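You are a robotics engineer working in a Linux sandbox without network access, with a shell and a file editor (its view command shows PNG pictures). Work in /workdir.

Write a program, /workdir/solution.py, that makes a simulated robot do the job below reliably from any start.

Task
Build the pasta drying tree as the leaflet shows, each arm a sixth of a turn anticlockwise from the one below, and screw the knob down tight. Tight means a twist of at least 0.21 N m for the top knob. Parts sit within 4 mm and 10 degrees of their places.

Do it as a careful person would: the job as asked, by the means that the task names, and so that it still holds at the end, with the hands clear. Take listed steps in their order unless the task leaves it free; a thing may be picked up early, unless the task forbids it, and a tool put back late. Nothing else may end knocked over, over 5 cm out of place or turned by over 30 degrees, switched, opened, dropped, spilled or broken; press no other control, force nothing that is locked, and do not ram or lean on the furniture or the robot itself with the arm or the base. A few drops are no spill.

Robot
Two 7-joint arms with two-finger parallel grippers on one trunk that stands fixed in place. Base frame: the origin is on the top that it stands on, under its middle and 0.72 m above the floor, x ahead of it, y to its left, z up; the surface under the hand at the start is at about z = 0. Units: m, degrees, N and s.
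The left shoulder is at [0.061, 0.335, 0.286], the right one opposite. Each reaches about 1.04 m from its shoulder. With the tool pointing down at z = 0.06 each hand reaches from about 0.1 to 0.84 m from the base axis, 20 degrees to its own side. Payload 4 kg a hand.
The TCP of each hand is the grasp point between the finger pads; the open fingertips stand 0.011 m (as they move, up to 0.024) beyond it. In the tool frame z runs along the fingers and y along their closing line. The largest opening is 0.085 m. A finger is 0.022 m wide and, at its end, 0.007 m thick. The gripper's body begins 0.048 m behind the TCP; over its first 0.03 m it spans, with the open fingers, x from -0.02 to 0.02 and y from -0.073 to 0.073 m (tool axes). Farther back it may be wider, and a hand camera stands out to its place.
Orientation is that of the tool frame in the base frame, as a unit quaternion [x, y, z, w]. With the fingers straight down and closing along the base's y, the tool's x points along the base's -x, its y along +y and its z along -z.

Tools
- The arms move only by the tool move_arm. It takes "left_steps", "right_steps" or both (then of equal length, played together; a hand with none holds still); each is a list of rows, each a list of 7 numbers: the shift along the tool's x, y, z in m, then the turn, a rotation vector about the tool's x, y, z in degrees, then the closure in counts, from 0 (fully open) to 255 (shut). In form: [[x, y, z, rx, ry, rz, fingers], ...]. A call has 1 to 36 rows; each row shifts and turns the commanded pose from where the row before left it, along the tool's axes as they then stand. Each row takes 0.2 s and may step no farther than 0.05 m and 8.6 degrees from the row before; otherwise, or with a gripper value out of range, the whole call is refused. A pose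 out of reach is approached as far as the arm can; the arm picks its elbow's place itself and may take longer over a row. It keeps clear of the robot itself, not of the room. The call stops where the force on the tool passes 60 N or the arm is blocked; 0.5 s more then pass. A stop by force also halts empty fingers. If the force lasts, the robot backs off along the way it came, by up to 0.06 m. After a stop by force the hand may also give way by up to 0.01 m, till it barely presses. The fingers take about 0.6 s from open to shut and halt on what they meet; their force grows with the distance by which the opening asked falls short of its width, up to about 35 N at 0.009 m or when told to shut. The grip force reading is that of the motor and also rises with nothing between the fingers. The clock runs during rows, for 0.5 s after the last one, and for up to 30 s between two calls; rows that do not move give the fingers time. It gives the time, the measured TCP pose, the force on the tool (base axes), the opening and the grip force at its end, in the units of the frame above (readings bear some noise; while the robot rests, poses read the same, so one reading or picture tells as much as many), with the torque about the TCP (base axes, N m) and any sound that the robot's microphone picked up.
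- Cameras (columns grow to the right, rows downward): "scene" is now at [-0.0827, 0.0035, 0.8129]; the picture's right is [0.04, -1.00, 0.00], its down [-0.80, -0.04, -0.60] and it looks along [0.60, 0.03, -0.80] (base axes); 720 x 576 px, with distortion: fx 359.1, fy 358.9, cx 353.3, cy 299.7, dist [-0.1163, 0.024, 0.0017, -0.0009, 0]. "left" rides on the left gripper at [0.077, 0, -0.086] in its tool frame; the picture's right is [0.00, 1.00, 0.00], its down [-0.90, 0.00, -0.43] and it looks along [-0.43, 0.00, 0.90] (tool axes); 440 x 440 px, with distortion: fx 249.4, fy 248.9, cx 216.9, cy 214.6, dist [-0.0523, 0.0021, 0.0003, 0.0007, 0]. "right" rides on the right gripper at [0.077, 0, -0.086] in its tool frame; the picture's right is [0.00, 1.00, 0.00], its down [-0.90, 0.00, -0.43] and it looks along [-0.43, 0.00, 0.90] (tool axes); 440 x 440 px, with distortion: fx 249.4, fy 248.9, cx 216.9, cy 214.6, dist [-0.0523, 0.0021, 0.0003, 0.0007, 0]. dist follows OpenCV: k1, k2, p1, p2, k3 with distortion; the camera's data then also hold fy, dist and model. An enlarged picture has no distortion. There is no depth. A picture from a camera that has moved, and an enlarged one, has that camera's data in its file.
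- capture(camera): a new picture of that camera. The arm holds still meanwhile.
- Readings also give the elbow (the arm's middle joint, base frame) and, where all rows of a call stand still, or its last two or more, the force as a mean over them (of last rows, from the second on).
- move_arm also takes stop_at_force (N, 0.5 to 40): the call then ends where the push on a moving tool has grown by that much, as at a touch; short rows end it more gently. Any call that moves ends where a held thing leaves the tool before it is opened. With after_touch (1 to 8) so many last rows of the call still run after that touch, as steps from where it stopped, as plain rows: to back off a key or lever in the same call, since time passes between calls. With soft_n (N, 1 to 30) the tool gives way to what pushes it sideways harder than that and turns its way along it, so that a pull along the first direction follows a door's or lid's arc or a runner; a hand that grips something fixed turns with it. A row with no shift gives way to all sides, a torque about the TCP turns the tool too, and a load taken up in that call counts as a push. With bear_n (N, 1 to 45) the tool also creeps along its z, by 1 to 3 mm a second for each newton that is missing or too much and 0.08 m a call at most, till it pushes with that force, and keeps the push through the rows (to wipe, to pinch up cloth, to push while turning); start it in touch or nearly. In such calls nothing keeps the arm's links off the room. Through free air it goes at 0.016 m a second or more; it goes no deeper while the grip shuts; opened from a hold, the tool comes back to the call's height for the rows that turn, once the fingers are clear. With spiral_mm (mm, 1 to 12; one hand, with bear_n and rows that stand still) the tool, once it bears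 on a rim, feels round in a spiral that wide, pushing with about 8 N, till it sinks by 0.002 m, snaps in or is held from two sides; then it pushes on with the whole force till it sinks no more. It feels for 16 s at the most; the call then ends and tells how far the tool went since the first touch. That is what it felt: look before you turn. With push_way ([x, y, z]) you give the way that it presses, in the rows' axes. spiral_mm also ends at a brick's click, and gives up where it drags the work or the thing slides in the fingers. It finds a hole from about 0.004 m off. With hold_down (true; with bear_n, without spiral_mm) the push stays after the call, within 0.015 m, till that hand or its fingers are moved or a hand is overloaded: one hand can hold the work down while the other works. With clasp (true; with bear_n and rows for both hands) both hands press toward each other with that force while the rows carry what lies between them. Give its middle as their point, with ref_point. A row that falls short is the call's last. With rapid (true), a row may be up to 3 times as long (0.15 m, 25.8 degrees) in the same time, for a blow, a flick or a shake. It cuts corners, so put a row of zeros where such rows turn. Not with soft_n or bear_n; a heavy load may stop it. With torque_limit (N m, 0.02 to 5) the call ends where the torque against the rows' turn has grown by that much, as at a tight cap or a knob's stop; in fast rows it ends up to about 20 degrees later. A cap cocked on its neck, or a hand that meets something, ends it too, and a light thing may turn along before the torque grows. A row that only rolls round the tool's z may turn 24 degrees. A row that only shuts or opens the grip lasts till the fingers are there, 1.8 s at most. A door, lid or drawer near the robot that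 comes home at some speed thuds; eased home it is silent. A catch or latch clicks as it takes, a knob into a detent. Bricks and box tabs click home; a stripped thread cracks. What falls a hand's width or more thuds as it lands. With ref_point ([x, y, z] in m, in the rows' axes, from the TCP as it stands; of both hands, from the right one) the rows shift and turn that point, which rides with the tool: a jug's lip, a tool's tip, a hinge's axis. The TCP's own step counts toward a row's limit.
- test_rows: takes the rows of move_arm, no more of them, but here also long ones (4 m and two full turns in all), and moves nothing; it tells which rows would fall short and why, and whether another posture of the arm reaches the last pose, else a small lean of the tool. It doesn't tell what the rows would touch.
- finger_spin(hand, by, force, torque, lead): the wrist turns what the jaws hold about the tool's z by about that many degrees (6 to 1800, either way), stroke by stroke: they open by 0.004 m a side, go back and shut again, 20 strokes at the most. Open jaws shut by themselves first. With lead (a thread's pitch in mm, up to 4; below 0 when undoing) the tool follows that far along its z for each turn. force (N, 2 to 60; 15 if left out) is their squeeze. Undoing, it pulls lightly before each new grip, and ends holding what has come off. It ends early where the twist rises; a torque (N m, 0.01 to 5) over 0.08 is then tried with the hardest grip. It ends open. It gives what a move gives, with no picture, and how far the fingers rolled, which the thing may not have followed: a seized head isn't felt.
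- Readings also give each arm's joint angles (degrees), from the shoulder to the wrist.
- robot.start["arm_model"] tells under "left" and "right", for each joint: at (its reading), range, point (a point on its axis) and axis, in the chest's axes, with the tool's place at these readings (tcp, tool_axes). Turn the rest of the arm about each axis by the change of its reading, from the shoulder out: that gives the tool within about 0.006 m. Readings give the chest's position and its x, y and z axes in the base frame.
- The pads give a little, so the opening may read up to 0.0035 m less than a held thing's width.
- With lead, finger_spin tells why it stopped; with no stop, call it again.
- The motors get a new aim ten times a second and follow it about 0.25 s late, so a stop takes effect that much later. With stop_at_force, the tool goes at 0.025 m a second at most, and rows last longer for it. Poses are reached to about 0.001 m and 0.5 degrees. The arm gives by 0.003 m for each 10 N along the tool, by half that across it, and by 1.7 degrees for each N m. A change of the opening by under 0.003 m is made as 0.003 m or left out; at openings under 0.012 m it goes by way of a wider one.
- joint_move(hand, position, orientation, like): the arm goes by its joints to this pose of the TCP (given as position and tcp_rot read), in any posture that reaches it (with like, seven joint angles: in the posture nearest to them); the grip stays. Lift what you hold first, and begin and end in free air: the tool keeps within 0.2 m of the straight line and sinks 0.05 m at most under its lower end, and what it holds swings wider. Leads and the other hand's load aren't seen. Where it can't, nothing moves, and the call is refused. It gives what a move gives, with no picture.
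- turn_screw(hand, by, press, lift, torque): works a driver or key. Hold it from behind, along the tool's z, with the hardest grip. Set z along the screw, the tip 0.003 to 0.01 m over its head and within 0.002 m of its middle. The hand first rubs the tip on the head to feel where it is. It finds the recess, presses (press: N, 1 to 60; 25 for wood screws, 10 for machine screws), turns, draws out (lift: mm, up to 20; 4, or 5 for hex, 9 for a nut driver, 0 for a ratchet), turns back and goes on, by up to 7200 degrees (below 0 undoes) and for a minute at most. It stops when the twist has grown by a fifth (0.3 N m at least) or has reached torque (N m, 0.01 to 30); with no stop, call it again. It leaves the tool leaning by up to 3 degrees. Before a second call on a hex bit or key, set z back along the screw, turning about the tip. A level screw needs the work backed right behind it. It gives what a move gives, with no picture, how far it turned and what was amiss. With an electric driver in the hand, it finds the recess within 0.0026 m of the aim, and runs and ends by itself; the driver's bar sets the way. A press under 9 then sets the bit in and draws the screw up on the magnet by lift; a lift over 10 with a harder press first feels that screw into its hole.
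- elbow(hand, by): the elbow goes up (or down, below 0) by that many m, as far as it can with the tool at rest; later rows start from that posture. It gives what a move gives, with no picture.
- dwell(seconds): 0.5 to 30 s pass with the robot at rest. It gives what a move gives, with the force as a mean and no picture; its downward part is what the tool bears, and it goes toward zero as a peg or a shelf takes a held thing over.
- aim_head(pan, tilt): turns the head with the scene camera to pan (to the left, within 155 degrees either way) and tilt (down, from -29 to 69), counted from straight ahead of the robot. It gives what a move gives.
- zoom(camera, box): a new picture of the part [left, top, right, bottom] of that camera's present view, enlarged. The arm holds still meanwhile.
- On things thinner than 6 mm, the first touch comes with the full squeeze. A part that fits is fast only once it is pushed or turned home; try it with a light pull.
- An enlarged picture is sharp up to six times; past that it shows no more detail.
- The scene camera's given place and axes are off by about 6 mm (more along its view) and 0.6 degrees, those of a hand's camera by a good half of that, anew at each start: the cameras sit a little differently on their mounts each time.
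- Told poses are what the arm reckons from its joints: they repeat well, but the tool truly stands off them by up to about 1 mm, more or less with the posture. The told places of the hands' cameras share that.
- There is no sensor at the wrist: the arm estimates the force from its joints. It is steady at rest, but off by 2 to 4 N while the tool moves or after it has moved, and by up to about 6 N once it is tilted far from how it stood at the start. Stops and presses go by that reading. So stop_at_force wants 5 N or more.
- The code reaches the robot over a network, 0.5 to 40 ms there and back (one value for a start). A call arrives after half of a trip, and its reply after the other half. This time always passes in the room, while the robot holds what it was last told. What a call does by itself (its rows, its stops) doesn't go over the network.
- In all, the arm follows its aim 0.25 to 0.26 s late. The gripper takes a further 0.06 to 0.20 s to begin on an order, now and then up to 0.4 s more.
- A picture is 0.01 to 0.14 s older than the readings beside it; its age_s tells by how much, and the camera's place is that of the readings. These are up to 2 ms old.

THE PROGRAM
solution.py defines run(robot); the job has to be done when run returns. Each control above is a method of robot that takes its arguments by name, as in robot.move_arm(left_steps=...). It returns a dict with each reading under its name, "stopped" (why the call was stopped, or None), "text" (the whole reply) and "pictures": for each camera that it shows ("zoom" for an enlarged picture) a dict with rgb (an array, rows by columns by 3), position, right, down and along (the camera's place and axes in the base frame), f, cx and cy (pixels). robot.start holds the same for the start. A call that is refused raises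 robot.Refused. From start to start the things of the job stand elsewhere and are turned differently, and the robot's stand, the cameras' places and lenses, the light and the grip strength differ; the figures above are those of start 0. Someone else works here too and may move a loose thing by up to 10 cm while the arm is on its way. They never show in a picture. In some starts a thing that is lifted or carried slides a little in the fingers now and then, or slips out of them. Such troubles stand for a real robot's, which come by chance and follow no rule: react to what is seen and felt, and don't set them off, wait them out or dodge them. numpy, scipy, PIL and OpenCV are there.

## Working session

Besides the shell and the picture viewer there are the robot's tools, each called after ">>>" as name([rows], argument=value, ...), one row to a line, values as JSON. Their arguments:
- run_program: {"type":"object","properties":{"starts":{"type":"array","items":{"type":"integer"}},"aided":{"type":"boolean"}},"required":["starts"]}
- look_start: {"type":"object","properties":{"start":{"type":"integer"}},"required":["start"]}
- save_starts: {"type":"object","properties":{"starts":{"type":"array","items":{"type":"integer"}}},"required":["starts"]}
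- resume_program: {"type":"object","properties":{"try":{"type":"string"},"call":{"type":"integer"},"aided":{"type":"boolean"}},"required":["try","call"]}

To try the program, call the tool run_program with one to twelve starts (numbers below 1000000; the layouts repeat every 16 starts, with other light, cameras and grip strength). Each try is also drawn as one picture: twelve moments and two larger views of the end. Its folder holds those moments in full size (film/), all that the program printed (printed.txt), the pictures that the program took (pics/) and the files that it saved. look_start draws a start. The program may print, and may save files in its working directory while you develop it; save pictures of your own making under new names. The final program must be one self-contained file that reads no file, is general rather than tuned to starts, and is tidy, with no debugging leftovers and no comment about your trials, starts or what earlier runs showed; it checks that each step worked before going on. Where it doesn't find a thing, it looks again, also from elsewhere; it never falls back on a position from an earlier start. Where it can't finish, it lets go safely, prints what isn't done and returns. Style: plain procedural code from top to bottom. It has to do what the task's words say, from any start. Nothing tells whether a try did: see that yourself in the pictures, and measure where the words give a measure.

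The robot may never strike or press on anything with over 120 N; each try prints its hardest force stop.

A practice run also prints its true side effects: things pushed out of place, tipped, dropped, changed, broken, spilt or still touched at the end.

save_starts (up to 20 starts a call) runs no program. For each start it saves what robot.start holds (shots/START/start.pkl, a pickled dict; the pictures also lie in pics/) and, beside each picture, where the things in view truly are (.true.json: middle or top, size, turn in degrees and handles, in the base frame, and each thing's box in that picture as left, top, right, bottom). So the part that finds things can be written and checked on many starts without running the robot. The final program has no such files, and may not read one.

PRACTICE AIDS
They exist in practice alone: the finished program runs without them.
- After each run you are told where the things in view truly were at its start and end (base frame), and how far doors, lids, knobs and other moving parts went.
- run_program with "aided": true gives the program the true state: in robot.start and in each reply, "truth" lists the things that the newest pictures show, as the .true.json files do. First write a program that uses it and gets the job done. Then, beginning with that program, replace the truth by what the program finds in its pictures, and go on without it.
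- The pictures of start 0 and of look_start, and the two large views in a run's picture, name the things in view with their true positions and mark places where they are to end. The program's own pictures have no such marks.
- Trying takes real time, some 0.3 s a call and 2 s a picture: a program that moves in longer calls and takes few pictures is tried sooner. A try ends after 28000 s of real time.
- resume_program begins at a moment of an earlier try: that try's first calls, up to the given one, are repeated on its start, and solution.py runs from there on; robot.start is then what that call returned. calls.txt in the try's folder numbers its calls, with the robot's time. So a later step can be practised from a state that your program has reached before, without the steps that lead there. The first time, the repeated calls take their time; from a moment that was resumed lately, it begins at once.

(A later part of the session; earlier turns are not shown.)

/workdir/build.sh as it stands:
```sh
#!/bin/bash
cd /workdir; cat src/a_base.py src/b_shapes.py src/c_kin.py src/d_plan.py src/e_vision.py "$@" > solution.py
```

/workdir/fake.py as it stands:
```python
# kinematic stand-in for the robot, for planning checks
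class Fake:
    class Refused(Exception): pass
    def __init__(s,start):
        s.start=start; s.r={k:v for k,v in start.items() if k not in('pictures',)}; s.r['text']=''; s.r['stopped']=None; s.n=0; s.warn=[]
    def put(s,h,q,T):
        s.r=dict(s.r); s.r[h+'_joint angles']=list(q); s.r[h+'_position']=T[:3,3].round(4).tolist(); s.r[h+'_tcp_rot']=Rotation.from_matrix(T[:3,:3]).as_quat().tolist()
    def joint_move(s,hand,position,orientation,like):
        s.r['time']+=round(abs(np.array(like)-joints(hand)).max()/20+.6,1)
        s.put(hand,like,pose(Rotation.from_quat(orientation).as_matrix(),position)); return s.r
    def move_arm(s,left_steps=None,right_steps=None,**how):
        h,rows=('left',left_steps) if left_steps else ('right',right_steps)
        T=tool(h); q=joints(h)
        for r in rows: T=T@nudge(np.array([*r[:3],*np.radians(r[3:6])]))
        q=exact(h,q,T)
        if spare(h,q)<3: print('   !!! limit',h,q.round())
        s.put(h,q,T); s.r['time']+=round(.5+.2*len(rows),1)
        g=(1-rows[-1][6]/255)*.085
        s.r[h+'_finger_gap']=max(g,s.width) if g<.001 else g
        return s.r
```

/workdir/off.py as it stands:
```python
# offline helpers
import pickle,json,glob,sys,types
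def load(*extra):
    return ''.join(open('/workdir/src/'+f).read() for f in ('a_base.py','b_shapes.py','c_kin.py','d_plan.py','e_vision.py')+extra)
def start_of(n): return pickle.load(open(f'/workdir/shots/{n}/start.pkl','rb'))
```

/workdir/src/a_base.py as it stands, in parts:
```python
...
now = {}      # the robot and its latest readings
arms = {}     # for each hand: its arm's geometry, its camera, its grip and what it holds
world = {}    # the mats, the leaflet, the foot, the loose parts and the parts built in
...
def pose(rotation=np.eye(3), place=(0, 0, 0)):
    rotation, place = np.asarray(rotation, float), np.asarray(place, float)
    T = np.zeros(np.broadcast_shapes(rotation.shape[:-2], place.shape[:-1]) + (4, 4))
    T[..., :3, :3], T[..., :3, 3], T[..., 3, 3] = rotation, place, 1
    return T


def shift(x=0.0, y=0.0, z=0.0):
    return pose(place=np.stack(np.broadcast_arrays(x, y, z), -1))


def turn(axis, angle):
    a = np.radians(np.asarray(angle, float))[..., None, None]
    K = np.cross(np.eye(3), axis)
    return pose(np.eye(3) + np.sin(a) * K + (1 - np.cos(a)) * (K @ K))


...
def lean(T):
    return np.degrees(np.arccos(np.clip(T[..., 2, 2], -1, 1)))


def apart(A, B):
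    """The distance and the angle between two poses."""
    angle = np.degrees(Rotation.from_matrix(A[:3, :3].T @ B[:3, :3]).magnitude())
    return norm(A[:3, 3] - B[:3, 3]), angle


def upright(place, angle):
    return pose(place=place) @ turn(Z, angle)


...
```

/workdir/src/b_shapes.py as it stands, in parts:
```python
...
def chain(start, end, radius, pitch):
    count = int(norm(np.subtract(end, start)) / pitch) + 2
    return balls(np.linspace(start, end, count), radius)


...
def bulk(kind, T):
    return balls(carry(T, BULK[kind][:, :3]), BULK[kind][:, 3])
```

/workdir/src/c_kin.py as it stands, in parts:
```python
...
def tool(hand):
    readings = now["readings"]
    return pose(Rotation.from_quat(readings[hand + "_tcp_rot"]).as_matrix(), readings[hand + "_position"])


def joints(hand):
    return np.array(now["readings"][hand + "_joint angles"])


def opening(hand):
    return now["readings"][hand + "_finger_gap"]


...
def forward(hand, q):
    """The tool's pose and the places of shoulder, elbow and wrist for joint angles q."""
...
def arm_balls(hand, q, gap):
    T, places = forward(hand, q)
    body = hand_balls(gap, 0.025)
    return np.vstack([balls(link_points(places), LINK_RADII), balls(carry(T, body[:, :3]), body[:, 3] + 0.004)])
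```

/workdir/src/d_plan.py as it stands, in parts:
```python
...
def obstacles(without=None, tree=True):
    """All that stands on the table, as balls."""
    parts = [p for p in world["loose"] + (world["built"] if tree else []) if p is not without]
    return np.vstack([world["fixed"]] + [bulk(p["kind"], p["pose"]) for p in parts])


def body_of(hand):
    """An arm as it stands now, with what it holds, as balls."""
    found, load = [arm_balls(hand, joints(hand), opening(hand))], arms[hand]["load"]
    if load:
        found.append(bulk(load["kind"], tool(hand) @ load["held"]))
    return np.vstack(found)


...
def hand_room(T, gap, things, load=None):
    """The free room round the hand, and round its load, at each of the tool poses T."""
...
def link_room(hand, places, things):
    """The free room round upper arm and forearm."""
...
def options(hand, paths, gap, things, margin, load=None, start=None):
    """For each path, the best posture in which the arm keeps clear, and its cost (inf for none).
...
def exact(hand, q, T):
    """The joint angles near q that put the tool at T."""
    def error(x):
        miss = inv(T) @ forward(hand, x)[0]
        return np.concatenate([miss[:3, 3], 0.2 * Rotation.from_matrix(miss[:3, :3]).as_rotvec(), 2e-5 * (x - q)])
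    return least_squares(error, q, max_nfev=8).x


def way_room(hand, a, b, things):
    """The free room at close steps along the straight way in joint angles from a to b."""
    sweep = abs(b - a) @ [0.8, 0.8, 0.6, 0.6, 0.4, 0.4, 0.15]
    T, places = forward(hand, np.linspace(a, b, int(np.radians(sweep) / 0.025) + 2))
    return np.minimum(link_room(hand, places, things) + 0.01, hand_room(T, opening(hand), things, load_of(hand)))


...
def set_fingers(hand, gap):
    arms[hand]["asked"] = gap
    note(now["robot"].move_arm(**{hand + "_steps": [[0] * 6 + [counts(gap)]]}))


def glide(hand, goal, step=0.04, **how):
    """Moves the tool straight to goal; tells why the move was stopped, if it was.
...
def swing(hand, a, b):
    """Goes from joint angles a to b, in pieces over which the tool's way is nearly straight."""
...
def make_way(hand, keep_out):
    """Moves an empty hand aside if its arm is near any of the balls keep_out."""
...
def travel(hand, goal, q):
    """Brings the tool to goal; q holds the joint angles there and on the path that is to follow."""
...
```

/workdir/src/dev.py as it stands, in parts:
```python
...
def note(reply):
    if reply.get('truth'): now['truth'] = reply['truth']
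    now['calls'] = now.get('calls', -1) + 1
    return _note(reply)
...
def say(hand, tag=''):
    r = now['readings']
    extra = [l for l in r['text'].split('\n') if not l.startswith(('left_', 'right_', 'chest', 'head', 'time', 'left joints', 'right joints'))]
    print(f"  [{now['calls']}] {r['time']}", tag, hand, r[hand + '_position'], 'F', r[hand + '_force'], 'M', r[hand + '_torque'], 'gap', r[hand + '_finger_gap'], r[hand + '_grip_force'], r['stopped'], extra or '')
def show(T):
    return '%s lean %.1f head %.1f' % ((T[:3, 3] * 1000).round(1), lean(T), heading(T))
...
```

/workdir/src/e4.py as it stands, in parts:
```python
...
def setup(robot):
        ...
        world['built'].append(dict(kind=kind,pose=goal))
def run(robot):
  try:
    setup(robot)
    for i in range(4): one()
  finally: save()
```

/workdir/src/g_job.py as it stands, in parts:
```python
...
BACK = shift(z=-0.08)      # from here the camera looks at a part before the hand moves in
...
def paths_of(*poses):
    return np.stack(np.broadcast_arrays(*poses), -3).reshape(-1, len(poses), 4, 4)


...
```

```bash
cd /workdir && head -16 runs/010_start0/printed.txt | cut -c1-200; python lv.py runs/010_start0 5 0.65; tail -5 runs/010_start0/calls.txt
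```

```text
look arm [ 0.5 -0.3  1.1] lean 0.2 head -0.6 0.78
held right [-0.5  0.  -0.5] lean 0.5 head -1.0 0.76 0.0272
  [8] 85.9 picked right [0.4651, -0.0847, 0.1249] F [0.0, 0.9, -0.4] M [0.16, 0.02, -0.24] gap 0.0272 35.1 None 
held right [ 0.5 -0.5  0. ] lean 0.2 head -0.2 0.78 0.0272
  [15] 105.6 rest 0.4 right [0.5919, 0.133, 0.1985] F [-0.7, 2.4, 3.9] M [-0.24, 0.1, -0.29] gap 0.0272 34.6 None 
aim [0.7 0.  0. ] lean 0.0 head -0.1
placed [0.7 0.1 1.4] lean 4.3 head 0.1 0.58 cpu 0.7 calls 18
look ring [-0.2 -0.3 -0.7] lean 0.3 head -2.5 0.8
held left [ 0.  -0.  -0.3] lean 1.8 head -2.3 0.63 0.0232
  [30] 126.8 picked left [0.6145, 0.4141, 0.1228] F [-2.5, -0.2, -0.9] M [0.25, -0.46, -0.24] gap 0.0232 35.1 None 
held left [ 0.6  0.5 -1.5] lean 1.6 head 1.0 0.56 0.0232
  [36] 141.8 rest -1.8 left [0.586, 0.1376, 0.2113] F [-1.5, 1.1, 0.3] M [-0.04, -0.3, 0.02] gap 0.0232 35.2 None 
aim [ 0.9 -0.5  0. ] lean 0.0 head 0.4
placed [ 1.5 -0.2  0.2] lean 4.2 head 7.2 0.66 cpu 0.8 calls 39
look arm [1.2 1.4 1.6] lean 0.5 head -0.7 0.85
held right [ 0.9  1.5 -0.4] lean 0.0 head 0.0 0.76 0.0099
129 173.5 s move_arm
130 174.4 s move_arm
131 175.7 s move_arm
132 175.7 s zoom
133 179.5 s joint_move
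```

View /workdir/tmp/a.png

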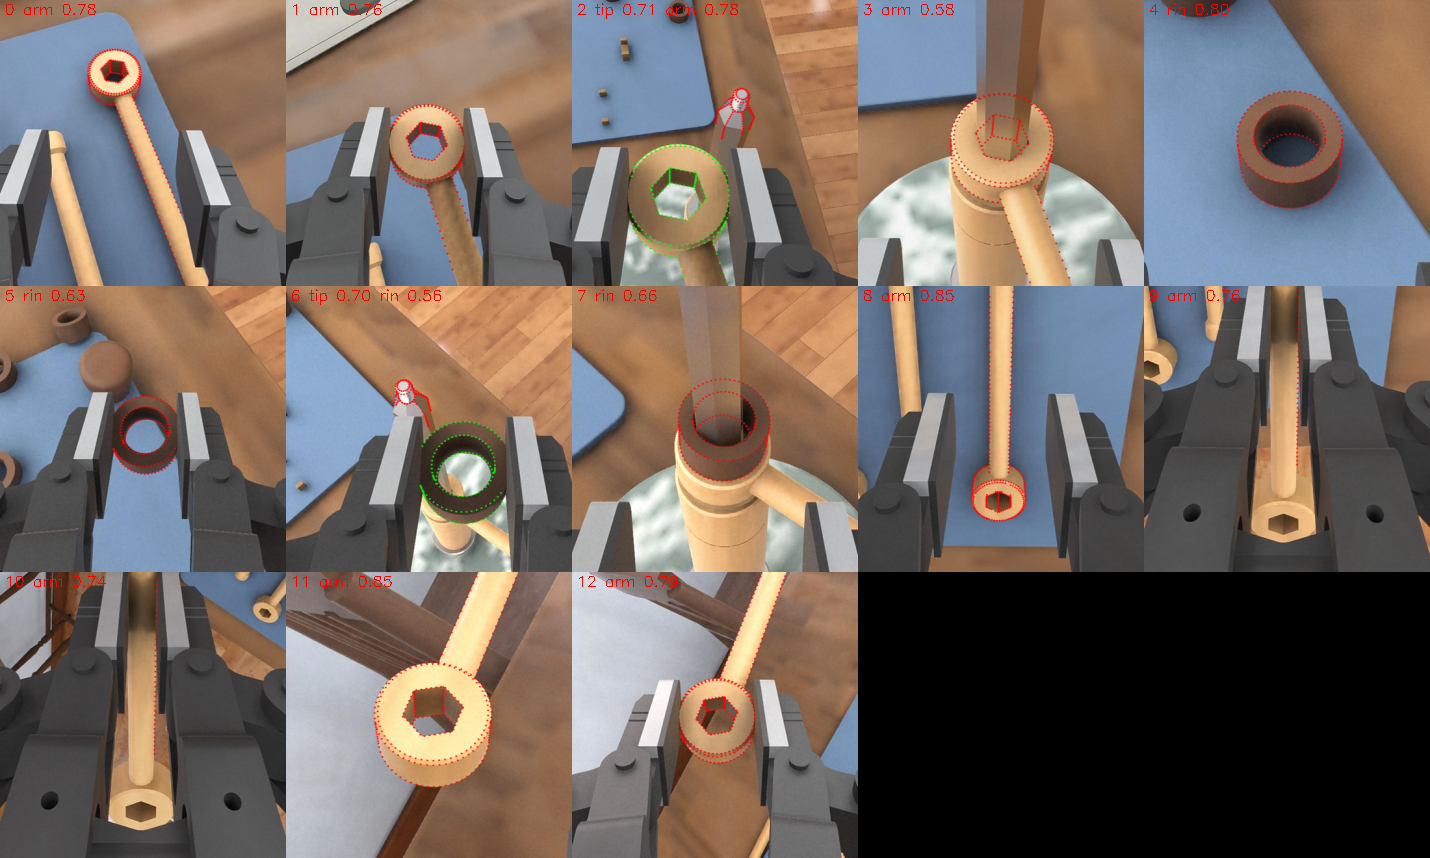

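View /workdir/runs/010_start0/film.png

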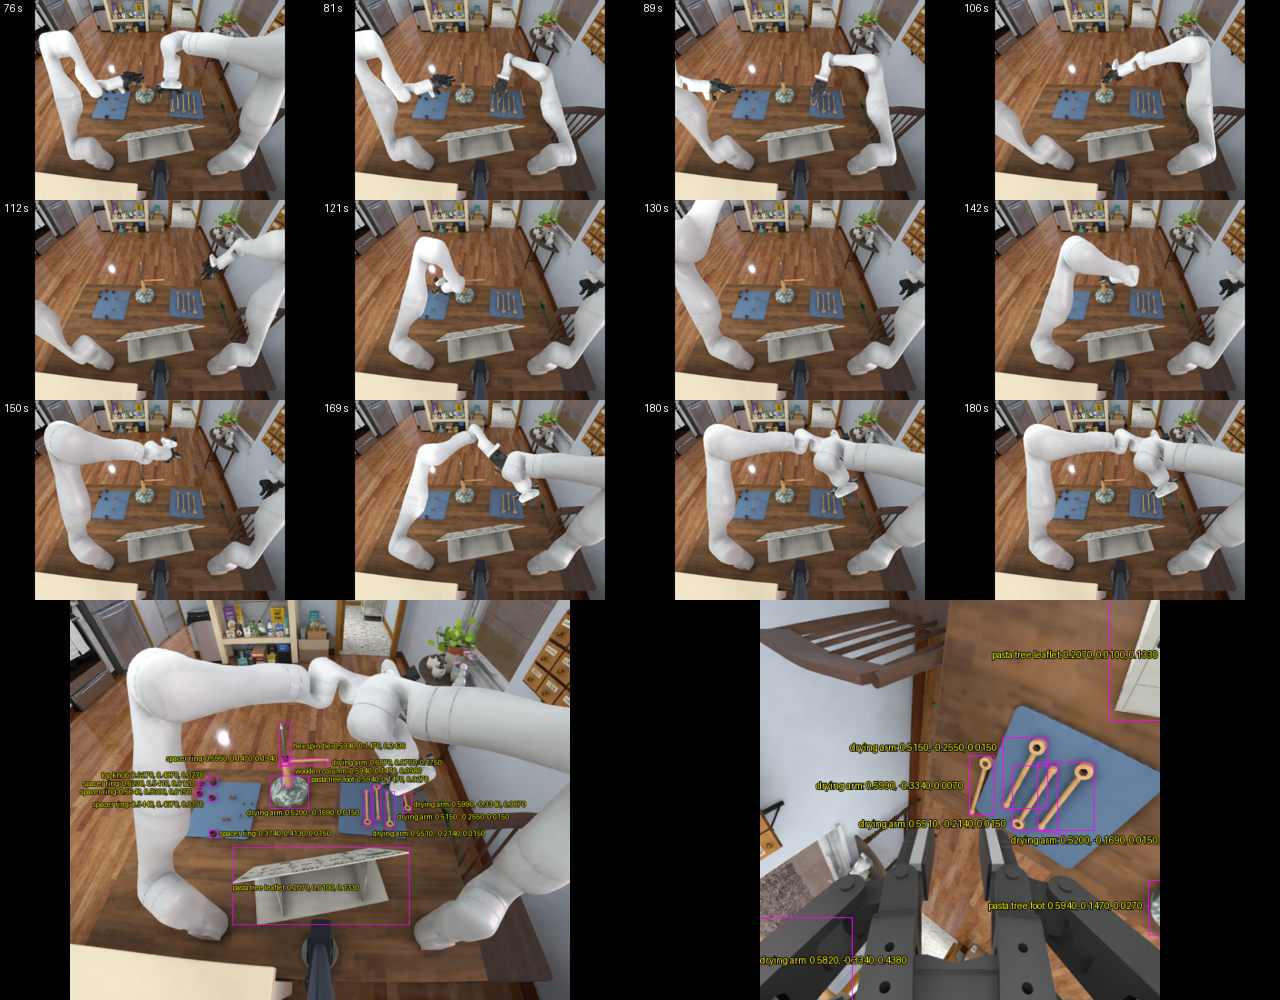

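```bash
cd /workdir && cat > src/e5.py <<'E'
def gap_between():
    a=arm_balls('left',joints('left'),opening('left')); b=arm_balls('right',joints('right'),opening('right'))
    d=cdist(a[:,:3],b[:,:3])-a[:,3:]-b[:,3]; i,j=np.unravel_index(d.argmin(),d.shape)
    return round(d.min(),3),int(i),int(j),a[i,3].round(3),b[j,3].round(3)
def run(robot):
    setup(robot); world['loose']=[]
    arms['left']['asked']=0
    print(joints('left'),joints('right'),gap_between(),show(tool('left')),show(tool('right')))
    pickle.dump(now['readings'],open('r.pkl','wb'))
    # tip to tip
    for name,rel in (('cross',turn(X,180)@turn(Z,90)),('side',turn(Y,90)@turn(Z,90)),('ang',turn(Y,128)@turn(Z,90))):
        C=shift(.52,-.2,.3)
        best=None
        Rs=pose(Rotation.random(600,random_state=1).as_matrix())
        A=C@Rs@shift(z=-.018); B=C@Rs@rel@shift(z=-.018)
        qa,ca=options('right',paths_of(A@BACK@BACK,A),.03,obstacles(),.03,None,joints('right')); qb,cb=options('left',paths_of(B@BACK@BACK,B),.03,obstacles(),.03,None,joints('left'))
        i=(ca+cb).argmin(); print(name,(ca+cb)[i])
        try:
            if name=='cross':
                glide('right',tool('right')@shift(z=-.05)); set_fingers('right',.04)
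            travel('right',A[i]@BACK@BACK,qa[i]); travel('left',B[i]@BACK@BACK,qb[i])
        except Setback as e: print(e,gap_between()); continue
        if name=='cross': set_fingers('left',.04)
        print(glide('right',A[i]),gap_between())
        for d in (.10,.08,.06,.04,.02):
            try: swing('left',joints('left'),exact('left',joints('left'),B[i]@shift(z=-d))); print(' jm',d,gap_between())
            except Setback as e: print(' jm',d,e); break
        for d in (.03,.015,0):
            s=glide('left',B[i]@shift(z=-d),stop_at_force=8); print(' gl',d,s,np.round(apart(tool('left'),B[i]@shift(z=-d)),4),gap_between())
        say('left')
        glide('left',B[i]@BACK@BACK); glide('right',A[i]@BACK@BACK)
E
sed -i 's/^def run(robot):/def run4(robot):/' src/e4.py; ./build.sh src/g_job.py src/dev.py src/e4.py src/e5.py; sed -i 's/^def run4(robot):/def run(robot):/' src/e4.py
```

```text
(no output)
```

>>> resume_program(try="010_start0", call=133, aided=true)

```text
start 0: the program ran to its end; ended at 227 s after 25 calls; force stops 0; side effects: pt arm4 is still touched; picture: runs/011_start0/film.png
truly, at the start (base frame, m): pasta tree foot middle [0.594, 0.147, 0.027], turned 100.0 degrees; wooden column middle [0.504, 0.311, 0.023], turned 90.0 degrees; hex spindle middle [0.5, 0.38, 0.022], turned 90.0 degrees; drying arm middle [0.599, -0.334, 0.007], turned 1.0 degrees; spacer ring middle [0.623, 0.541, 0.012], turned -74.0 degrees; drying arm middle [0.515, -0.255, 0.015], turned -3.0 degrees; spacer ring middle [0.564, 0.53, 0.015], turned 104.0 degrees; drying arm middle [0.551, -0.214, 0.015], turned 177.0 degrees; spacer ring middle [0.621, 0.424, 0.015], turned 35.0 degrees; drying arm middle [0.52, -0.169, 0.015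], turned -3.0 degrees; spacer ring middle [0.374, 0.413, 0.015], turned 180.0 degrees; drying arm middle [0.556, -0.128, 0.015], turned 177.0 degrees; spacer ring middle [0.544, 0.467, 0.015], turned -136.0 degrees; drying arm middle [0.525, -0.083, 0.015], turned -3.0 degrees; top knob middle [0.627, 0.487, 0.027], turned 71.0 degrees; pasta tree leaflet middle [0.207, 0.01, 0.133], turned 103.0 degrees
truly, at the end (base frame, m): pasta tree foot middle [0.594, 0.147, 0.027], turned 100.0 degrees; wooden column middle [0.594, 0.147, 0.098], turned -141.0 degrees; hex spindle middle [0.594, 0.147, 0.243], turned -140.0 degrees; drying arm middle [0.599, -0.334, 0.007], turned 1.0 degrees; spacer ring middle [0.623, 0.541, 0.012], turned -74.0 degrees; drying arm middle [0.515, -0.255, 0.015], turned -3.0 degrees; spacer ring middle [0.564, 0.53, 0.015], turned 104.0 degrees; drying arm middle [0.551, -0.214, 0.015], turned 177.0 degrees; spacer ring middle [0.595, 0.147, 0.194], turned 21.0 degrees; drying arm middle [0.52, -0.169, 0.015], turned -3.0 degrees; spacer ring middle [0.374, 0.413, 0.015], turned 180.0 degrees; drying arm middle [0.483, -0.1, 0.271], turned -107.0 degrees; spacer ring middle [0.544, 0.467, 0.015], turned -136.0 degrees; drying arm middle [0.607, 0.075, 0.175], turned -80.0 degrees; top knob middle [0.627, 0.487, 0.027], turned 71.0 degrees; arm board middle [0.536, -0.191, 0.004], turned 87.0 degrees
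[ 29.7  30.9 -13.9  79.6 -80.   19.5 117.7] [ 46.5   5.1  -5.3 104.6  32.9  85.  135.4] (np.float64(0.076), 209, 242, np.float64(0.006), np.float64(0.007)) [ 581.6 -247.   441.6] lean 109.3 head -117.3 [ 358.2 -220.9  344.7] lean 145.2 head -162.6
cross 7.089420209532362
a move was refused (it found no way there; nothing moved) (np.float64(0.539), 0, 0, np.float64(0.065), np.float64(0.065))
side 2.7354948946129536
a move was refused (it found no way there; nothing moved) (np.float64(0.523), 2, 0, np.float64(0.065), np.float64(0.065))
ang 1.5752387760957343
None (np.float64(0.135), 97, 88, np.float64(0.004), np.float64(0.004))
 jm 0.1 (np.float64(0.075), 97, 88, np.float64(0.004), np.float64(0.004))
 jm 0.08 (np.float64(0.056), 97, 88, np.float64(0.004), np.float64(0.004))
 jm 0.06 (np.float64(0.036), 103, 16, np.float64(0.004), np.float64(0.004))
 jm 0.04 (np.float64(0.018), 97, 88, np.float64(0.004), np.float64(0.004))
 jm 0.02 (np.float64(0.007), 97, 88, np.float64(0.004), np.float64(0.004))
 gl 0.03 None [0.0012 0.232 ] (np.float64(0.01), 97, 88, np.float64(0.004), np.float64(0.004))
 gl 0.015 None [0.0006 0.232 ] (np.float64(0.005), 103, 15, np.float64(0.004), np.float64(0.004))
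 gl 0 None [0.0008 0.232 ] (np.float64(0.0), 22, 22, np.float64(0.004), np.float64(0.004))
  [21] 224.6  left [0.5166, -0.1823, 0.3008] F [-2.3, 2.7, -0.9] M [-0.22, -0.3, 0.28] gap 0.0275 35.0 None
```

```bash
cd /workdir && cat > src/e5.py <<'E'
def run(robot):
    setup(robot); world['loose']=[]
    h='left'; arms[h]['asked']=0
    rnd=np.random.default_rng(3); R=[]
    make_way('right',chain((.5,-.3,.3),(.5,.3,.3),.2,.05))
    things=np.vstack([obstacles(),body_of('right')])
    n=0
    while n<45:
        T=pose(Rotation.random(random_state=rnd.integers(1e6)).as_matrix(),rnd.uniform([.4,-.1,.15],[.65,.55,.45]))
        if T[2,2]>0.2: continue
        q,c=options(h,T[None,None],.03,things,.04,None,joints(h))
        if not c[0]<6: continue
        b=exact(h,q[0,0],T); a=joints(h)
        if way_room(h,a,b,things).min()<.03: continue
        P=forward(h,np.linspace(a,b,9))[0][:,:3,3]
        bulge=norm(P-np.linspace(P[0],P[-1],9),axis=1).max(); sink=min(P[0,2],P[-1,2])-P[:,2].min()
        if bulge>.12 or sink>.03: continue
        n+=1; t=now['readings']['time']
        try:
            note(robot.joint_move(hand=h,position=P[-1].tolist(),like=b.tolist(),orientation=Rotation.from_matrix(T[:3,:3]).as_quat().tolist())); r='ok %.1fs off %s'%(now['readings']['time']-t,abs(joints(h)-b).max().round(1))
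        except robot.Refused as e: r='REFUSED'
        print(a.round().astype(int),b.round().astype(int),round(bulge,2),round(sink,3),round(norm(P[-1]-P[0]),2),r)
E
sed -i 's/^def run(robot):/def run4(robot):/' src/e4.py; ./build.sh src/g_job.py src/dev.py src/e4.py src/e5.py; sed -i 's/^def run4(robot):/def run(robot):/' src/e4.py
```

```text
(no output)
```

>>> resume_program(try="010_start0", call=133)

```text
start 0: the program ran to its end; ended at 385 s after 46 calls; force stops 0; side effects: none; picture: runs/012_start0/film.png
truly, at the start (base frame, m): pasta tree foot middle [0.594, 0.147, 0.027], turned 100.0 degrees; wooden column middle [0.504, 0.311, 0.023], turned 90.0 degrees; hex spindle middle [0.5, 0.38, 0.022], turned 90.0 degrees; drying arm middle [0.599, -0.334, 0.007], turned 1.0 degrees; spacer ring middle [0.623, 0.541, 0.012], turned -74.0 degrees; drying arm middle [0.515, -0.255, 0.015], turned -3.0 degrees; spacer ring middle [0.564, 0.53, 0.015], turned 104.0 degrees; drying arm middle [0.551, -0.214, 0.015], turned 177.0 degrees; spacer ring middle [0.621, 0.424, 0.015], turned 35.0 degrees; drying arm middle [0.52, -0.169, 0.015], turned -3.0 degrees; spacer ring middle [0.374, 0.413, 0.015], turned 180.0 degrees; drying arm middle [0.556, -0.128, 0.015], turned 177.0 degrees; spacer ring middle [0.544, 0.467, 0.015], turned -136.0 degrees; drying arm middle [0.525, -0.083, 0.015], turned -3.0 degrees; top knob middle [0.627, 0.487, 0.027], turned 71.0 degrees; pasta tree leaflet middle [0.207, 0.01, 0.133], turned 103.0 degrees
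truly, at the end (base frame, m): pasta tree foot middle [0.594, 0.147, 0.027], turned 100.0 degrees; wooden column middle [0.594, 0.147, 0.098], turned -140.0 degrees; hex spindle middle [0.594, 0.147, 0.243], turned -140.0 degrees; drying arm middle [0.599, -0.334, 0.007], turned 1.0 degrees; spacer ring middle [0.623, 0.541, 0.012], turned -74.0 degrees; drying arm middle [0.515, -0.255, 0.015], turned -3.0 degrees; spacer ring middle [0.564, 0.53, 0.015], turned 104.0 degrees; drying arm middle [0.551, -0.214, 0.015], turned 177.0 degrees; spacer ring middle [0.594, 0.146, 0.194], turned -36.0 degrees; drying arm middle [0.52, -0.169, 0.015], turned -3.0 degrees; spacer ring middle [0.374, 0.413, 0.015], turned 180.0 degrees; drying arm middle [0.717, 0.27, 0.006], turned 13.0 degrees; spacer ring middle [0.544, 0.467, 0.015], turned -136.0 degrees; drying arm middle [0.606, 0.075, 0.174], turned -80.0 degrees; top knob middle [0.627, 0.487, 0.027], turned 71.0 degrees; spindle board middle [0.501, 0.405, 0.012], turned 90.0 degrees
] 0.06 0.025 0.28 ok 4.3s off 0.3
[-25  24   0  88  -3  65 -83] [-16  47 -19  51 -11 100  61] 0.02 0.0 0.24 ok 7.9s off 0.7
[-17  47 -20  51 -11 100  60] [-54  31   0 122 -58  66 -34] 0.01 0.0 0.22 ok 5.7s off 0.6
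[-53  31   1 122 -59  67 -34] [-14  20   0  92 -54  78 135] 0.04 0.0 0.31 ok 9.2s off 0.4
[-14  20   0  92 -54  78 135] [-65  20   0 132 -95  83  32] 0.03 0.004 0.31 ok 6.0s off 2.7
[-63  20   3 132 -95  84  32] [-39  39 -24  94 -70  82 -41] 0.02 0.004 0.29 ok 4.4s off 1.3
[-38  38 -22  94 -70  82 -41] [-59  24   0 126 -90  65  64] 0.03 0.0 0.32 ok 6.1s off 0.5
[-58  24   1 125 -90  65  64] [-19   6   0 106 -62  33  85] 0.04 0.0 0.23 ok 2.5s off 2.1
[-21   6  -2 106 -62  33  85] [-46  36 -23  61 -37  87 123] 0.05 0.0 0.06 ok 3.5s off 0.5
[-46  36 -22  62 -38  87 123] [-69  52 -58  67  -2  97 152] 0.02 0.0 0.2 ok 2.6s off 0.2
[-69  52 -58  67  -2  98 152] [-60  64 -34  74 -39  93  68] 0.01 0.0 0.1 ok 4.9s off 0.4
[-60  64 -34  74 -39  93  68] [-25  53 -19  85 -21  89 112] 0.03 0.0 0.22 ok 3.0s off 1.6
[-26  53 -20  85 -20  89 111] [-24  26   0 112 -59  46  72] 0.05 0.0 0.15 ok 2.9s off 0.4
[-24  26   0 112 -59  46  72] [-73  50 -61  77 -36  97  97] 0.08 0.0 0.28 ok 3.4s off 0.3
[-74  50 -61  78 -36  97  97] [ -25   53    0  131 -121   80   89] 0.11 0.0 0.33 ok 5.0s off 0.9
[ -25   53    1  131 -121   81   89] [-29  -1   0 129 -82  52  38] 0.03 0.0 0.23 ok 3.5s off 2.9
[-26  -1   3 130 -83  52  38] [-79  31 -54  73 -12  94  68] 0.09 0.0 0.22 ok 4.2s off 1.4
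[-78  30 -53  73 -13  94  68] [-19  34   0  82 -30  62 -94] 0.02 0.0 0.29 ok 8.9s off 1.2
[-20  34  -1  82 -30  61 -95] [-57  35 -26 101 -33  74 -42] 0.02 0.012 0.18 ok 3.3s off 1.1
[-58  36 -27 101 -32  74 -43] [   3   22    0  120 -119   72   38] 0.05 0.0 0.41 ok 5.1s off 1.7
[   2   22   -2  120 -119   71   38] [-61  47 -41  74 -31  92   9] 0.08 0.0 0.38 ok 5.1s off 2.0
[-61  46 -39  74 -32  92  10] [10 42  0 86 33 75 25] 0.11 0.024 0.18 ok 4.0s off 0.3
[10 42  0 86 33 75 25] [ -6  22   0 119 -63  68  89] 0.11 0.023 0.34 ok 5.6s off 0.6
[ -6  22   0 118 -63  68  89] [-21  61   0 112 -68  89  16] 0.01 0.0 0.12 ok 4.4s off 0.9
[-22  61  -1 112 -67  88  16] [-13  36   0 108 -51  75 -12] 0.01 0.0 0.04 ok 2.1s off 0.2
[-13  36   0 108 -51  75 -12] [  14   34    0   85  -31   79 -130] 0.01 0.0 0.11 ok 6.7s off 1.6
[  15   34    2   86  -32   80 -130] [ 30   2   0  82   2  82 -83] 0.01 0.0 0.23 ok 3.2s off 3.9
[ 26   2  -4  82   2  82 -84] [ 36  31   0 127  58  61  41] 0.05 0.0 0.36 ok 6.9s off 0.9
```

```bash
cd /workdir; head -20 runs/012_start0/printed.txt; grep -c REFUSED runs/012_start0/printed.txt
```

```text
[ 30  31 -14  80 -80  20 118] [ 22  22   0 100 -81  35  34] 0.01 0.0 0.2 ok 6.1s off 0.4
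[ 22  22   0 100 -81  34  34] [-13  20   0  66 -20  91 104] 0.07 0.0 0.4 ok 7.4s off 0.5
[-13  20   0  66 -20  92 104] [-29  35   0 110 -64  75 -17] 0.03 0.0 0.19 REFUSED
[-13  20   0  66 -20  92 104] [-41  55 -37  64 -22  93 -79] 0.03 0.0 0.16 REFUSED
[-13  20   0  66 -20  92 104] [-29  42   0 125 -95  72  53] 0.07 0.0 0.22 REFUSED
[-13  20   0  66 -20  92 104] [-18  43   0  66 -11  87  98] 0.01 0.0 0.24 ok 2.2s off 1.6
[-18  44  -2  66 -10  87  98] [  4  30  27  91 -11  72  28] 0.01 0.005 0.09 ok 4.3s off 0.5
[  3  30  27  91 -10  72  28] [  86   22   31   76   28   86 -133] 0.06 0.0 0.48 ok 9.1s off 2.0
[  85   22   30   76   28   87 -134] [  91    9   76  120   46   26 -137] 0.05 0.0 0.31 ok 3.8s off 1.2
[  91    9   75  120   47   27 -138] [28 49 38 55 35 93  8] 0.09 0.0 0.2 REFUSED
[  91    9   75  120   47   27 -138] [  0  44   0  70  10  69 -35] 0.06 0.0 0.2 ok 6.2s off 0.6
[  1  44   1  70  10  69 -35] [-39  51 -37  52 -24  94  42] 0.06 0.0 0.18 ok 6.5s off 0.9
[-40  51 -38  52 -24  94  42] [-57  44 -65  74  -8 100 -62] 0.0 0.0 0.19 ok 5.9s off 3.7
[-55  43 -61  74 -10 101 -60] [-51  40 -23 100 -39  86 -23] 0.01 0.0 0.1 ok 2.6s off 1.3
[-50  40 -22 100 -40  86 -22] [-100   14  -80  109  -38   62  113] 0.03 0.0 0.12 REFUSED
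[-50  40 -22 100 -40  86 -22] [ -35   27    0  131 -107   63 -138] 0.06 0.0 0.15 ok 9.7s off 1.4
[ -36   27   -1  131 -107   62 -138] [ -24   54    0   89  -60   93 -153] 0.05 0.0 0.14 ok 3.1s off 1.4
[ -24   53    1   90  -61   93 -153] [-25  24   0  88  -3  65 -83] 0.06 0.025 0.28 ok 4.3s off 0.3
[-25  24   0  88  -3  65 -83] [-16  47 -19  51 -11 100  61] 0.02 0.0 0.24 ok 7.9s off 0.7
[-17  47 -20  51 -11 100  60] [-54  31   0 122 -58  66 -34] 0.01 0.0 0.22 ok 5.7s off 0.6
5
```

View /workdir/runs/012_start0/film.png

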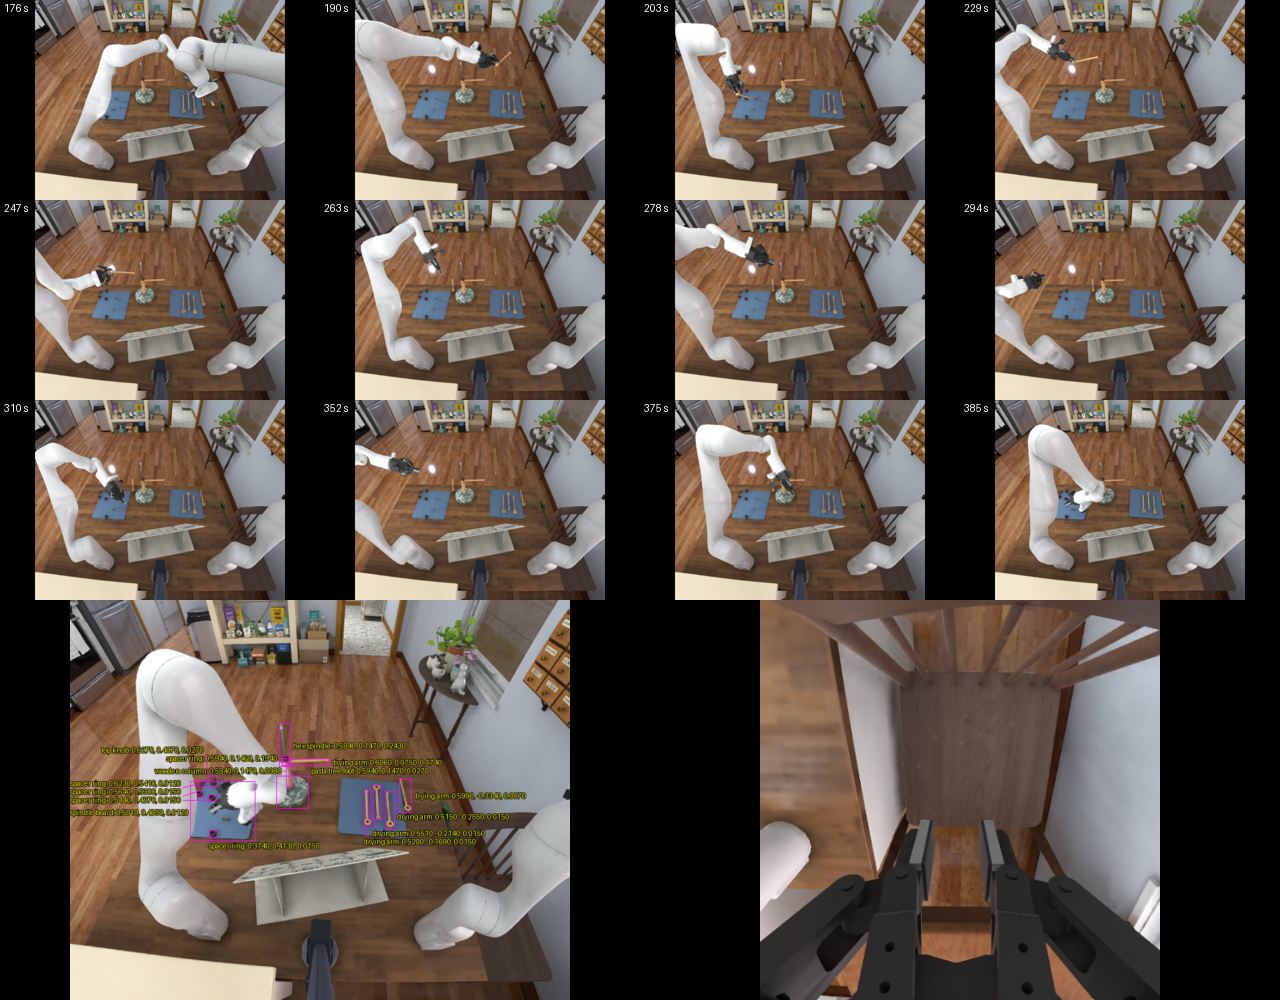

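```bash
cd /workdir && cat > tmp/t3.py <<'E'
import sys,re; sys.path.insert(0,'/workdir')
from off import *
exec(load('g_job.py','dev.py','e4.py')); exec(open('/workdir/fake.py').read())
robot=Fake(start_of(0)); setup(robot); world['loose']=[]
world['built'].append(dict(kind='arm',pose=upright((.594,.147,.179),-80)))
L=pickle.load(open('runs/010_start0/log.pkl','rb')); held=inv(L[12]['hands'][0][0])@L[12]['fits'][0]['T']
things=obstacles()
for l in open('runs/012_start0/printed.txt').read().split('\n')[:24]:
    a,b=[np.array(x.split(),float) for x in re.findall(r'\[(.*?)\]',l)]
    T,pl=forward('left',np.linspace(a,b,30)); cap=(T@held@shift(x=.16))[:,:3,3]
    def bs(P): return round(norm(P-np.linspace(P[0],P[-1],len(P)),axis=1).max(),2),round(min(P[0,2],P[-1,2])-P[:,2].min(),3)
    print(l.split()[-1] if 'REF' in l else 'ok     ','cap',bs(cap),'minz',cap[:,2].min().round(2),'hand',hand_room(T,.028,things).min().round(3),'load',hand_room(T,.028,things,bulk('arm',held)).min().round(3),'link',link_room('left',pl,things).min().round(3),'lean0',lean(T[0]@held).round(),'max change',np.degrees(np.arccos(np.clip(T[:,2,:3]@T[0,2,:3],-1,1))).max().round())
E
python tmp/t3.py
```

```text
ok      cap (np.float64(0.03), np.float64(0.0)) minz 0.35 hand 0.081 load 0.081 link 0.089 lean0 27.0 max change 82.0
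ok      cap (np.float64(0.12), np.float64(0.0)) minz 0.3 hand 0.032 load 0.016 link 0.104 lean0 56.0 max change 62.0
REFUSED cap (np.float64(0.09), np.float64(0.0)) minz 0.11 hand 0.108 load -0.009 link 0.124 lean0 34.0 max change 83.0
REFUSED cap (np.float64(0.1), np.float64(0.0)) minz 0.1 hand 0.137 load 0.024 link 0.124 lean0 34.0 max change 74.0
REFUSED cap (np.float64(0.16), np.float64(0.0)) minz 0.18 hand 0.058 load -0.011 link 0.124 lean0 34.0 max change 88.0
ok      cap (np.float64(0.01), np.float64(0.0)) minz 0.1 hand 0.16 load 0.088 link 0.122 lean0 34.0 max change 22.0
ok      cap (np.float64(0.03), np.float64(0.0)) minz 0.05 hand 0.137 load 0.037 link 0.108 lean0 41.0 max change 27.0
ok      cap (np.float64(0.09), np.float64(0.0)) minz 0.05 hand 0.036 load 0.014 link 0.085 lean0 63.0 max change 47.0
ok      cap (np.float64(0.06), np.float64(0.0)) minz 0.29 hand 0.042 load 0.023 link 0.087 lean0 31.0 max change 18.0
REFUSED cap (np.float64(0.17), np.float64(0.0)) minz 0.25 hand 0.098 load 0.098 link 0.066 lean0 47.0 max change 110.0
ok      cap (np.float64(0.11), np.float64(0.0)) minz 0.01 hand 0.078 load 0.011 link 0.086 lean0 47.0 max change 55.0
ok      cap (np.float64(0.11), np.float64(0.005)) minz 0.01 hand 0.119 load 0.006 link 0.102 lean0 50.0 max change 60.0
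ok      cap (np.float64(0.04), np.float64(0.0)) minz 0.22 hand 0.301 load 0.221 link 0.143 lean0 46.0 max change 79.0
ok      cap (np.float64(0.03), np.float64(0.0)) minz 0.15 hand 0.202 load 0.146 link 0.149 lean0 101.0 max change 18.0
REFUSED cap (np.float64(0.12), np.float64(0.0)) minz 0.15 hand 0.201 load 0.147 link 0.141 lean0 117.0 max change 116.0
ok      cap (np.float64(0.05), np.float64(0.005)) minz 0.15 hand 0.12 load 0.035 link 0.135 lean0 117.0 max change 119.0
ok      cap (np.float64(0.07), np.float64(0.0)) minz 0.16 hand 0.072 load -0.011 link 0.126 lean0 57.0 max change 6.0
ok      cap (np.float64(0.13), np.float64(0.081)) minz 0.02 hand 0.078 load -0.001 link 0.126 lean0 56.0 max change 79.0
ok      cap (np.float64(0.12), np.float64(0.004)) minz 0.1 hand 0.108 load 0.005 link 0.119 lean0 55.0 max change 28.0
ok      cap (np.float64(0.08), np.float64(0.0)) minz 0.03 hand 0.114 load 0.009 link 0.12 lean0 44.0 max change 74.0
ok      cap (np.float64(0.16), np.float64(0.0)) minz 0.04 hand 0.044 load -0.006 link 0.124 lean0 107.0 max change 108.0
ok      cap (np.float64(0.14), np.float64(0.0)) minz 0.33 hand 0.044 load 0.044 link 0.124 lean0 20.0 max change 128.0
ok      cap (np.float64(0.05), np.float64(0.0)) minz 0.3 hand 0.062 load 0.023 link 0.14 lean0 111.0 max change 49.0
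ok      cap (np.float64(0.07), np.float64(0.001)) minz 0.29 hand 0.062 load 0.025 link 0.14 lean0 134.0 max change 83.0
```

```bash
cd /workdir && cat >> tmp/t3.py <<'E'
print()
rows=[([np.array(x.split(),float) for x in re.findall(r'\[(.*?)\]',l)],'REF' in l,l.split()[-3]) for l in open('runs/012_start0/printed.txt').read().split('\n')[:20]]
ang=lambda u,v: np.degrees(np.arccos(np.clip((u*v).sum(-1),-1,1)))
for (a,b),ref,t in rows:
    T,pl=forward('left',np.linspace(a,b,41)); R=Rotation.from_matrix(T[:,:3,:3]); d=(R[0].inv()*R[-1]).as_rotvec()
    S=R[0]*Rotation.from_rotvec(np.linspace(0,1,41)[:,None]*d)
    up=T[:,2,:3]; tz=T[:,:3,2]
    print('REF' if ref else 'ok ',t,'exp %.1f'%(abs(b-a).max()/20+.7),'slerp dev %.0f'%np.degrees((S.inv()*R).magnitude()).max(),'rot %.0f'%np.degrees(norm(d)),'up end %.0f max %.0f'%(ang(up[0],up[-1]),ang(up,up[0]).max()),'min of both %.0f'%np.minimum(ang(up,up[0]),ang(up,up[-1])).max(),'tool tilt',ang(tz,-Z)[[0,20,40]].round(), ang(tz,-Z).max().round(),'z',T[[0,20,40],2,3].round(2))
E
python tmp/t3.py | tail -20
```

```text
ok  6.1s exp 4.9 slerp dev 3 rot 94 up end 82 max 82 min of both 42 tool tilt [70. 64. 59.] 70.0 z [0.44 0.39 0.35]
ok  7.4s exp 4.2 slerp dev 14 rot 103 up end 62 max 62 min of both 38 tool tilt [59. 49. 20.] 59.0 z [0.35 0.4  0.41]
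REF 0.0 exp 6.8 slerp dev 176 rot 180 up end 83 max 83 min of both 57 tool tilt [20. 44. 63.] 63.0 z [0.41 0.3  0.23]
REF 0.0 exp 9.8 slerp dev 180 rot 170 up end 74 max 74 min of both 56 tool tilt [20. 35. 57.] 57.0 z [0.41 0.31 0.26]
REF 0.0 exp 4.5 slerp dev 11 rot 153 up end 88 max 88 min of both 57 tool tilt [20. 59. 74.] 74.0 z [0.41 0.3  0.2 ]
ok  2.2s exp 1.8 slerp dev 1 rot 25 up end 22 max 22 min of both 11 tool tilt [20. 17. 19.] 20.0 z [0.41 0.31 0.2 ]
ok  4.3s exp 4.2 slerp dev 4 rot 79 up end 27 max 27 min of both 15 tool tilt [20. 14. 10.] 20.0 z [0.19 0.19 0.2 ]
ok  9.1s exp 8.8 slerp dev 23 rot 90 up end 47 max 47 min of both 36 tool tilt [10. 22. 39.] 39.0 z [0.2  0.29 0.41]
ok  3.8s exp 3.8 slerp dev 5 rot 18 up end 18 max 18 min of both 9 tool tilt [39. 48. 47.] 49.0 z [0.4  0.39 0.32]
REF 0.0 exp 8.0 slerp dev 33 rot 128 up end 110 max 110 min of both 69 tool tilt [47. 62. 63.] 65.0 z [0.32 0.43 0.38]
ok  6.2s exp 5.9 slerp dev 24 rot 71 up end 54 max 55 min of both 39 tool tilt [47. 41. 10.] 48.0 z [0.32 0.29 0.16]
ok  6.5s exp 4.5 slerp dev 15 rot 87 up end 60 max 60 min of both 37 tool tilt [10. 22. 53.] 53.0 z [0.16 0.2  0.34]
ok  5.9s exp 5.9 slerp dev 6 rot 96 up end 79 max 79 min of both 42 tool tilt [54. 53. 49.] 54.0 z [0.34 0.36 0.37]
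ok  2.6s exp 2.6 slerp dev 5 rot 25 up end 18 max 18 min of both 9 tool tilt [50. 61. 67.] 67.0 z [0.37 0.31 0.26]
REF 0.0 exp 7.5 slerp dev 18 rot 161 up end 115 max 116 min of both 73 tool tilt [67. 59. 48.] 67.0 z [0.26 0.35 0.38]
ok  9.7s exp 6.5 slerp dev 16 rot 162 up end 119 max 119 min of both 62 tool tilt [67. 74. 71.] 74.0 z [0.26 0.29 0.27]
ok  3.1s exp 3.0 slerp dev 5 rot 63 up end 6 max 6 min of both 5 tool tilt [71. 76. 75.] 76.0 z [0.27 0.26 0.2 ]
ok  4.3s exp 4.2 slerp dev 11 rot 120 up end 79 max 79 min of both 46 tool tilt [75. 39.  4.] 75.0 z [0.21 0.18 0.24]
ok  7.9s exp 7.9 slerp dev 12 rot 169 up end 28 max 28 min of both 17 tool tilt [ 4. 14. 30.] 30.0 z [0.24 0.25 0.27]
ok  5.7s exp 5.4 slerp dev 12 rot 178 up end 74 max 74 min of both 45 tool tilt [30. 48. 54.] 54.0 z [0.28 0.23 0.19]
```

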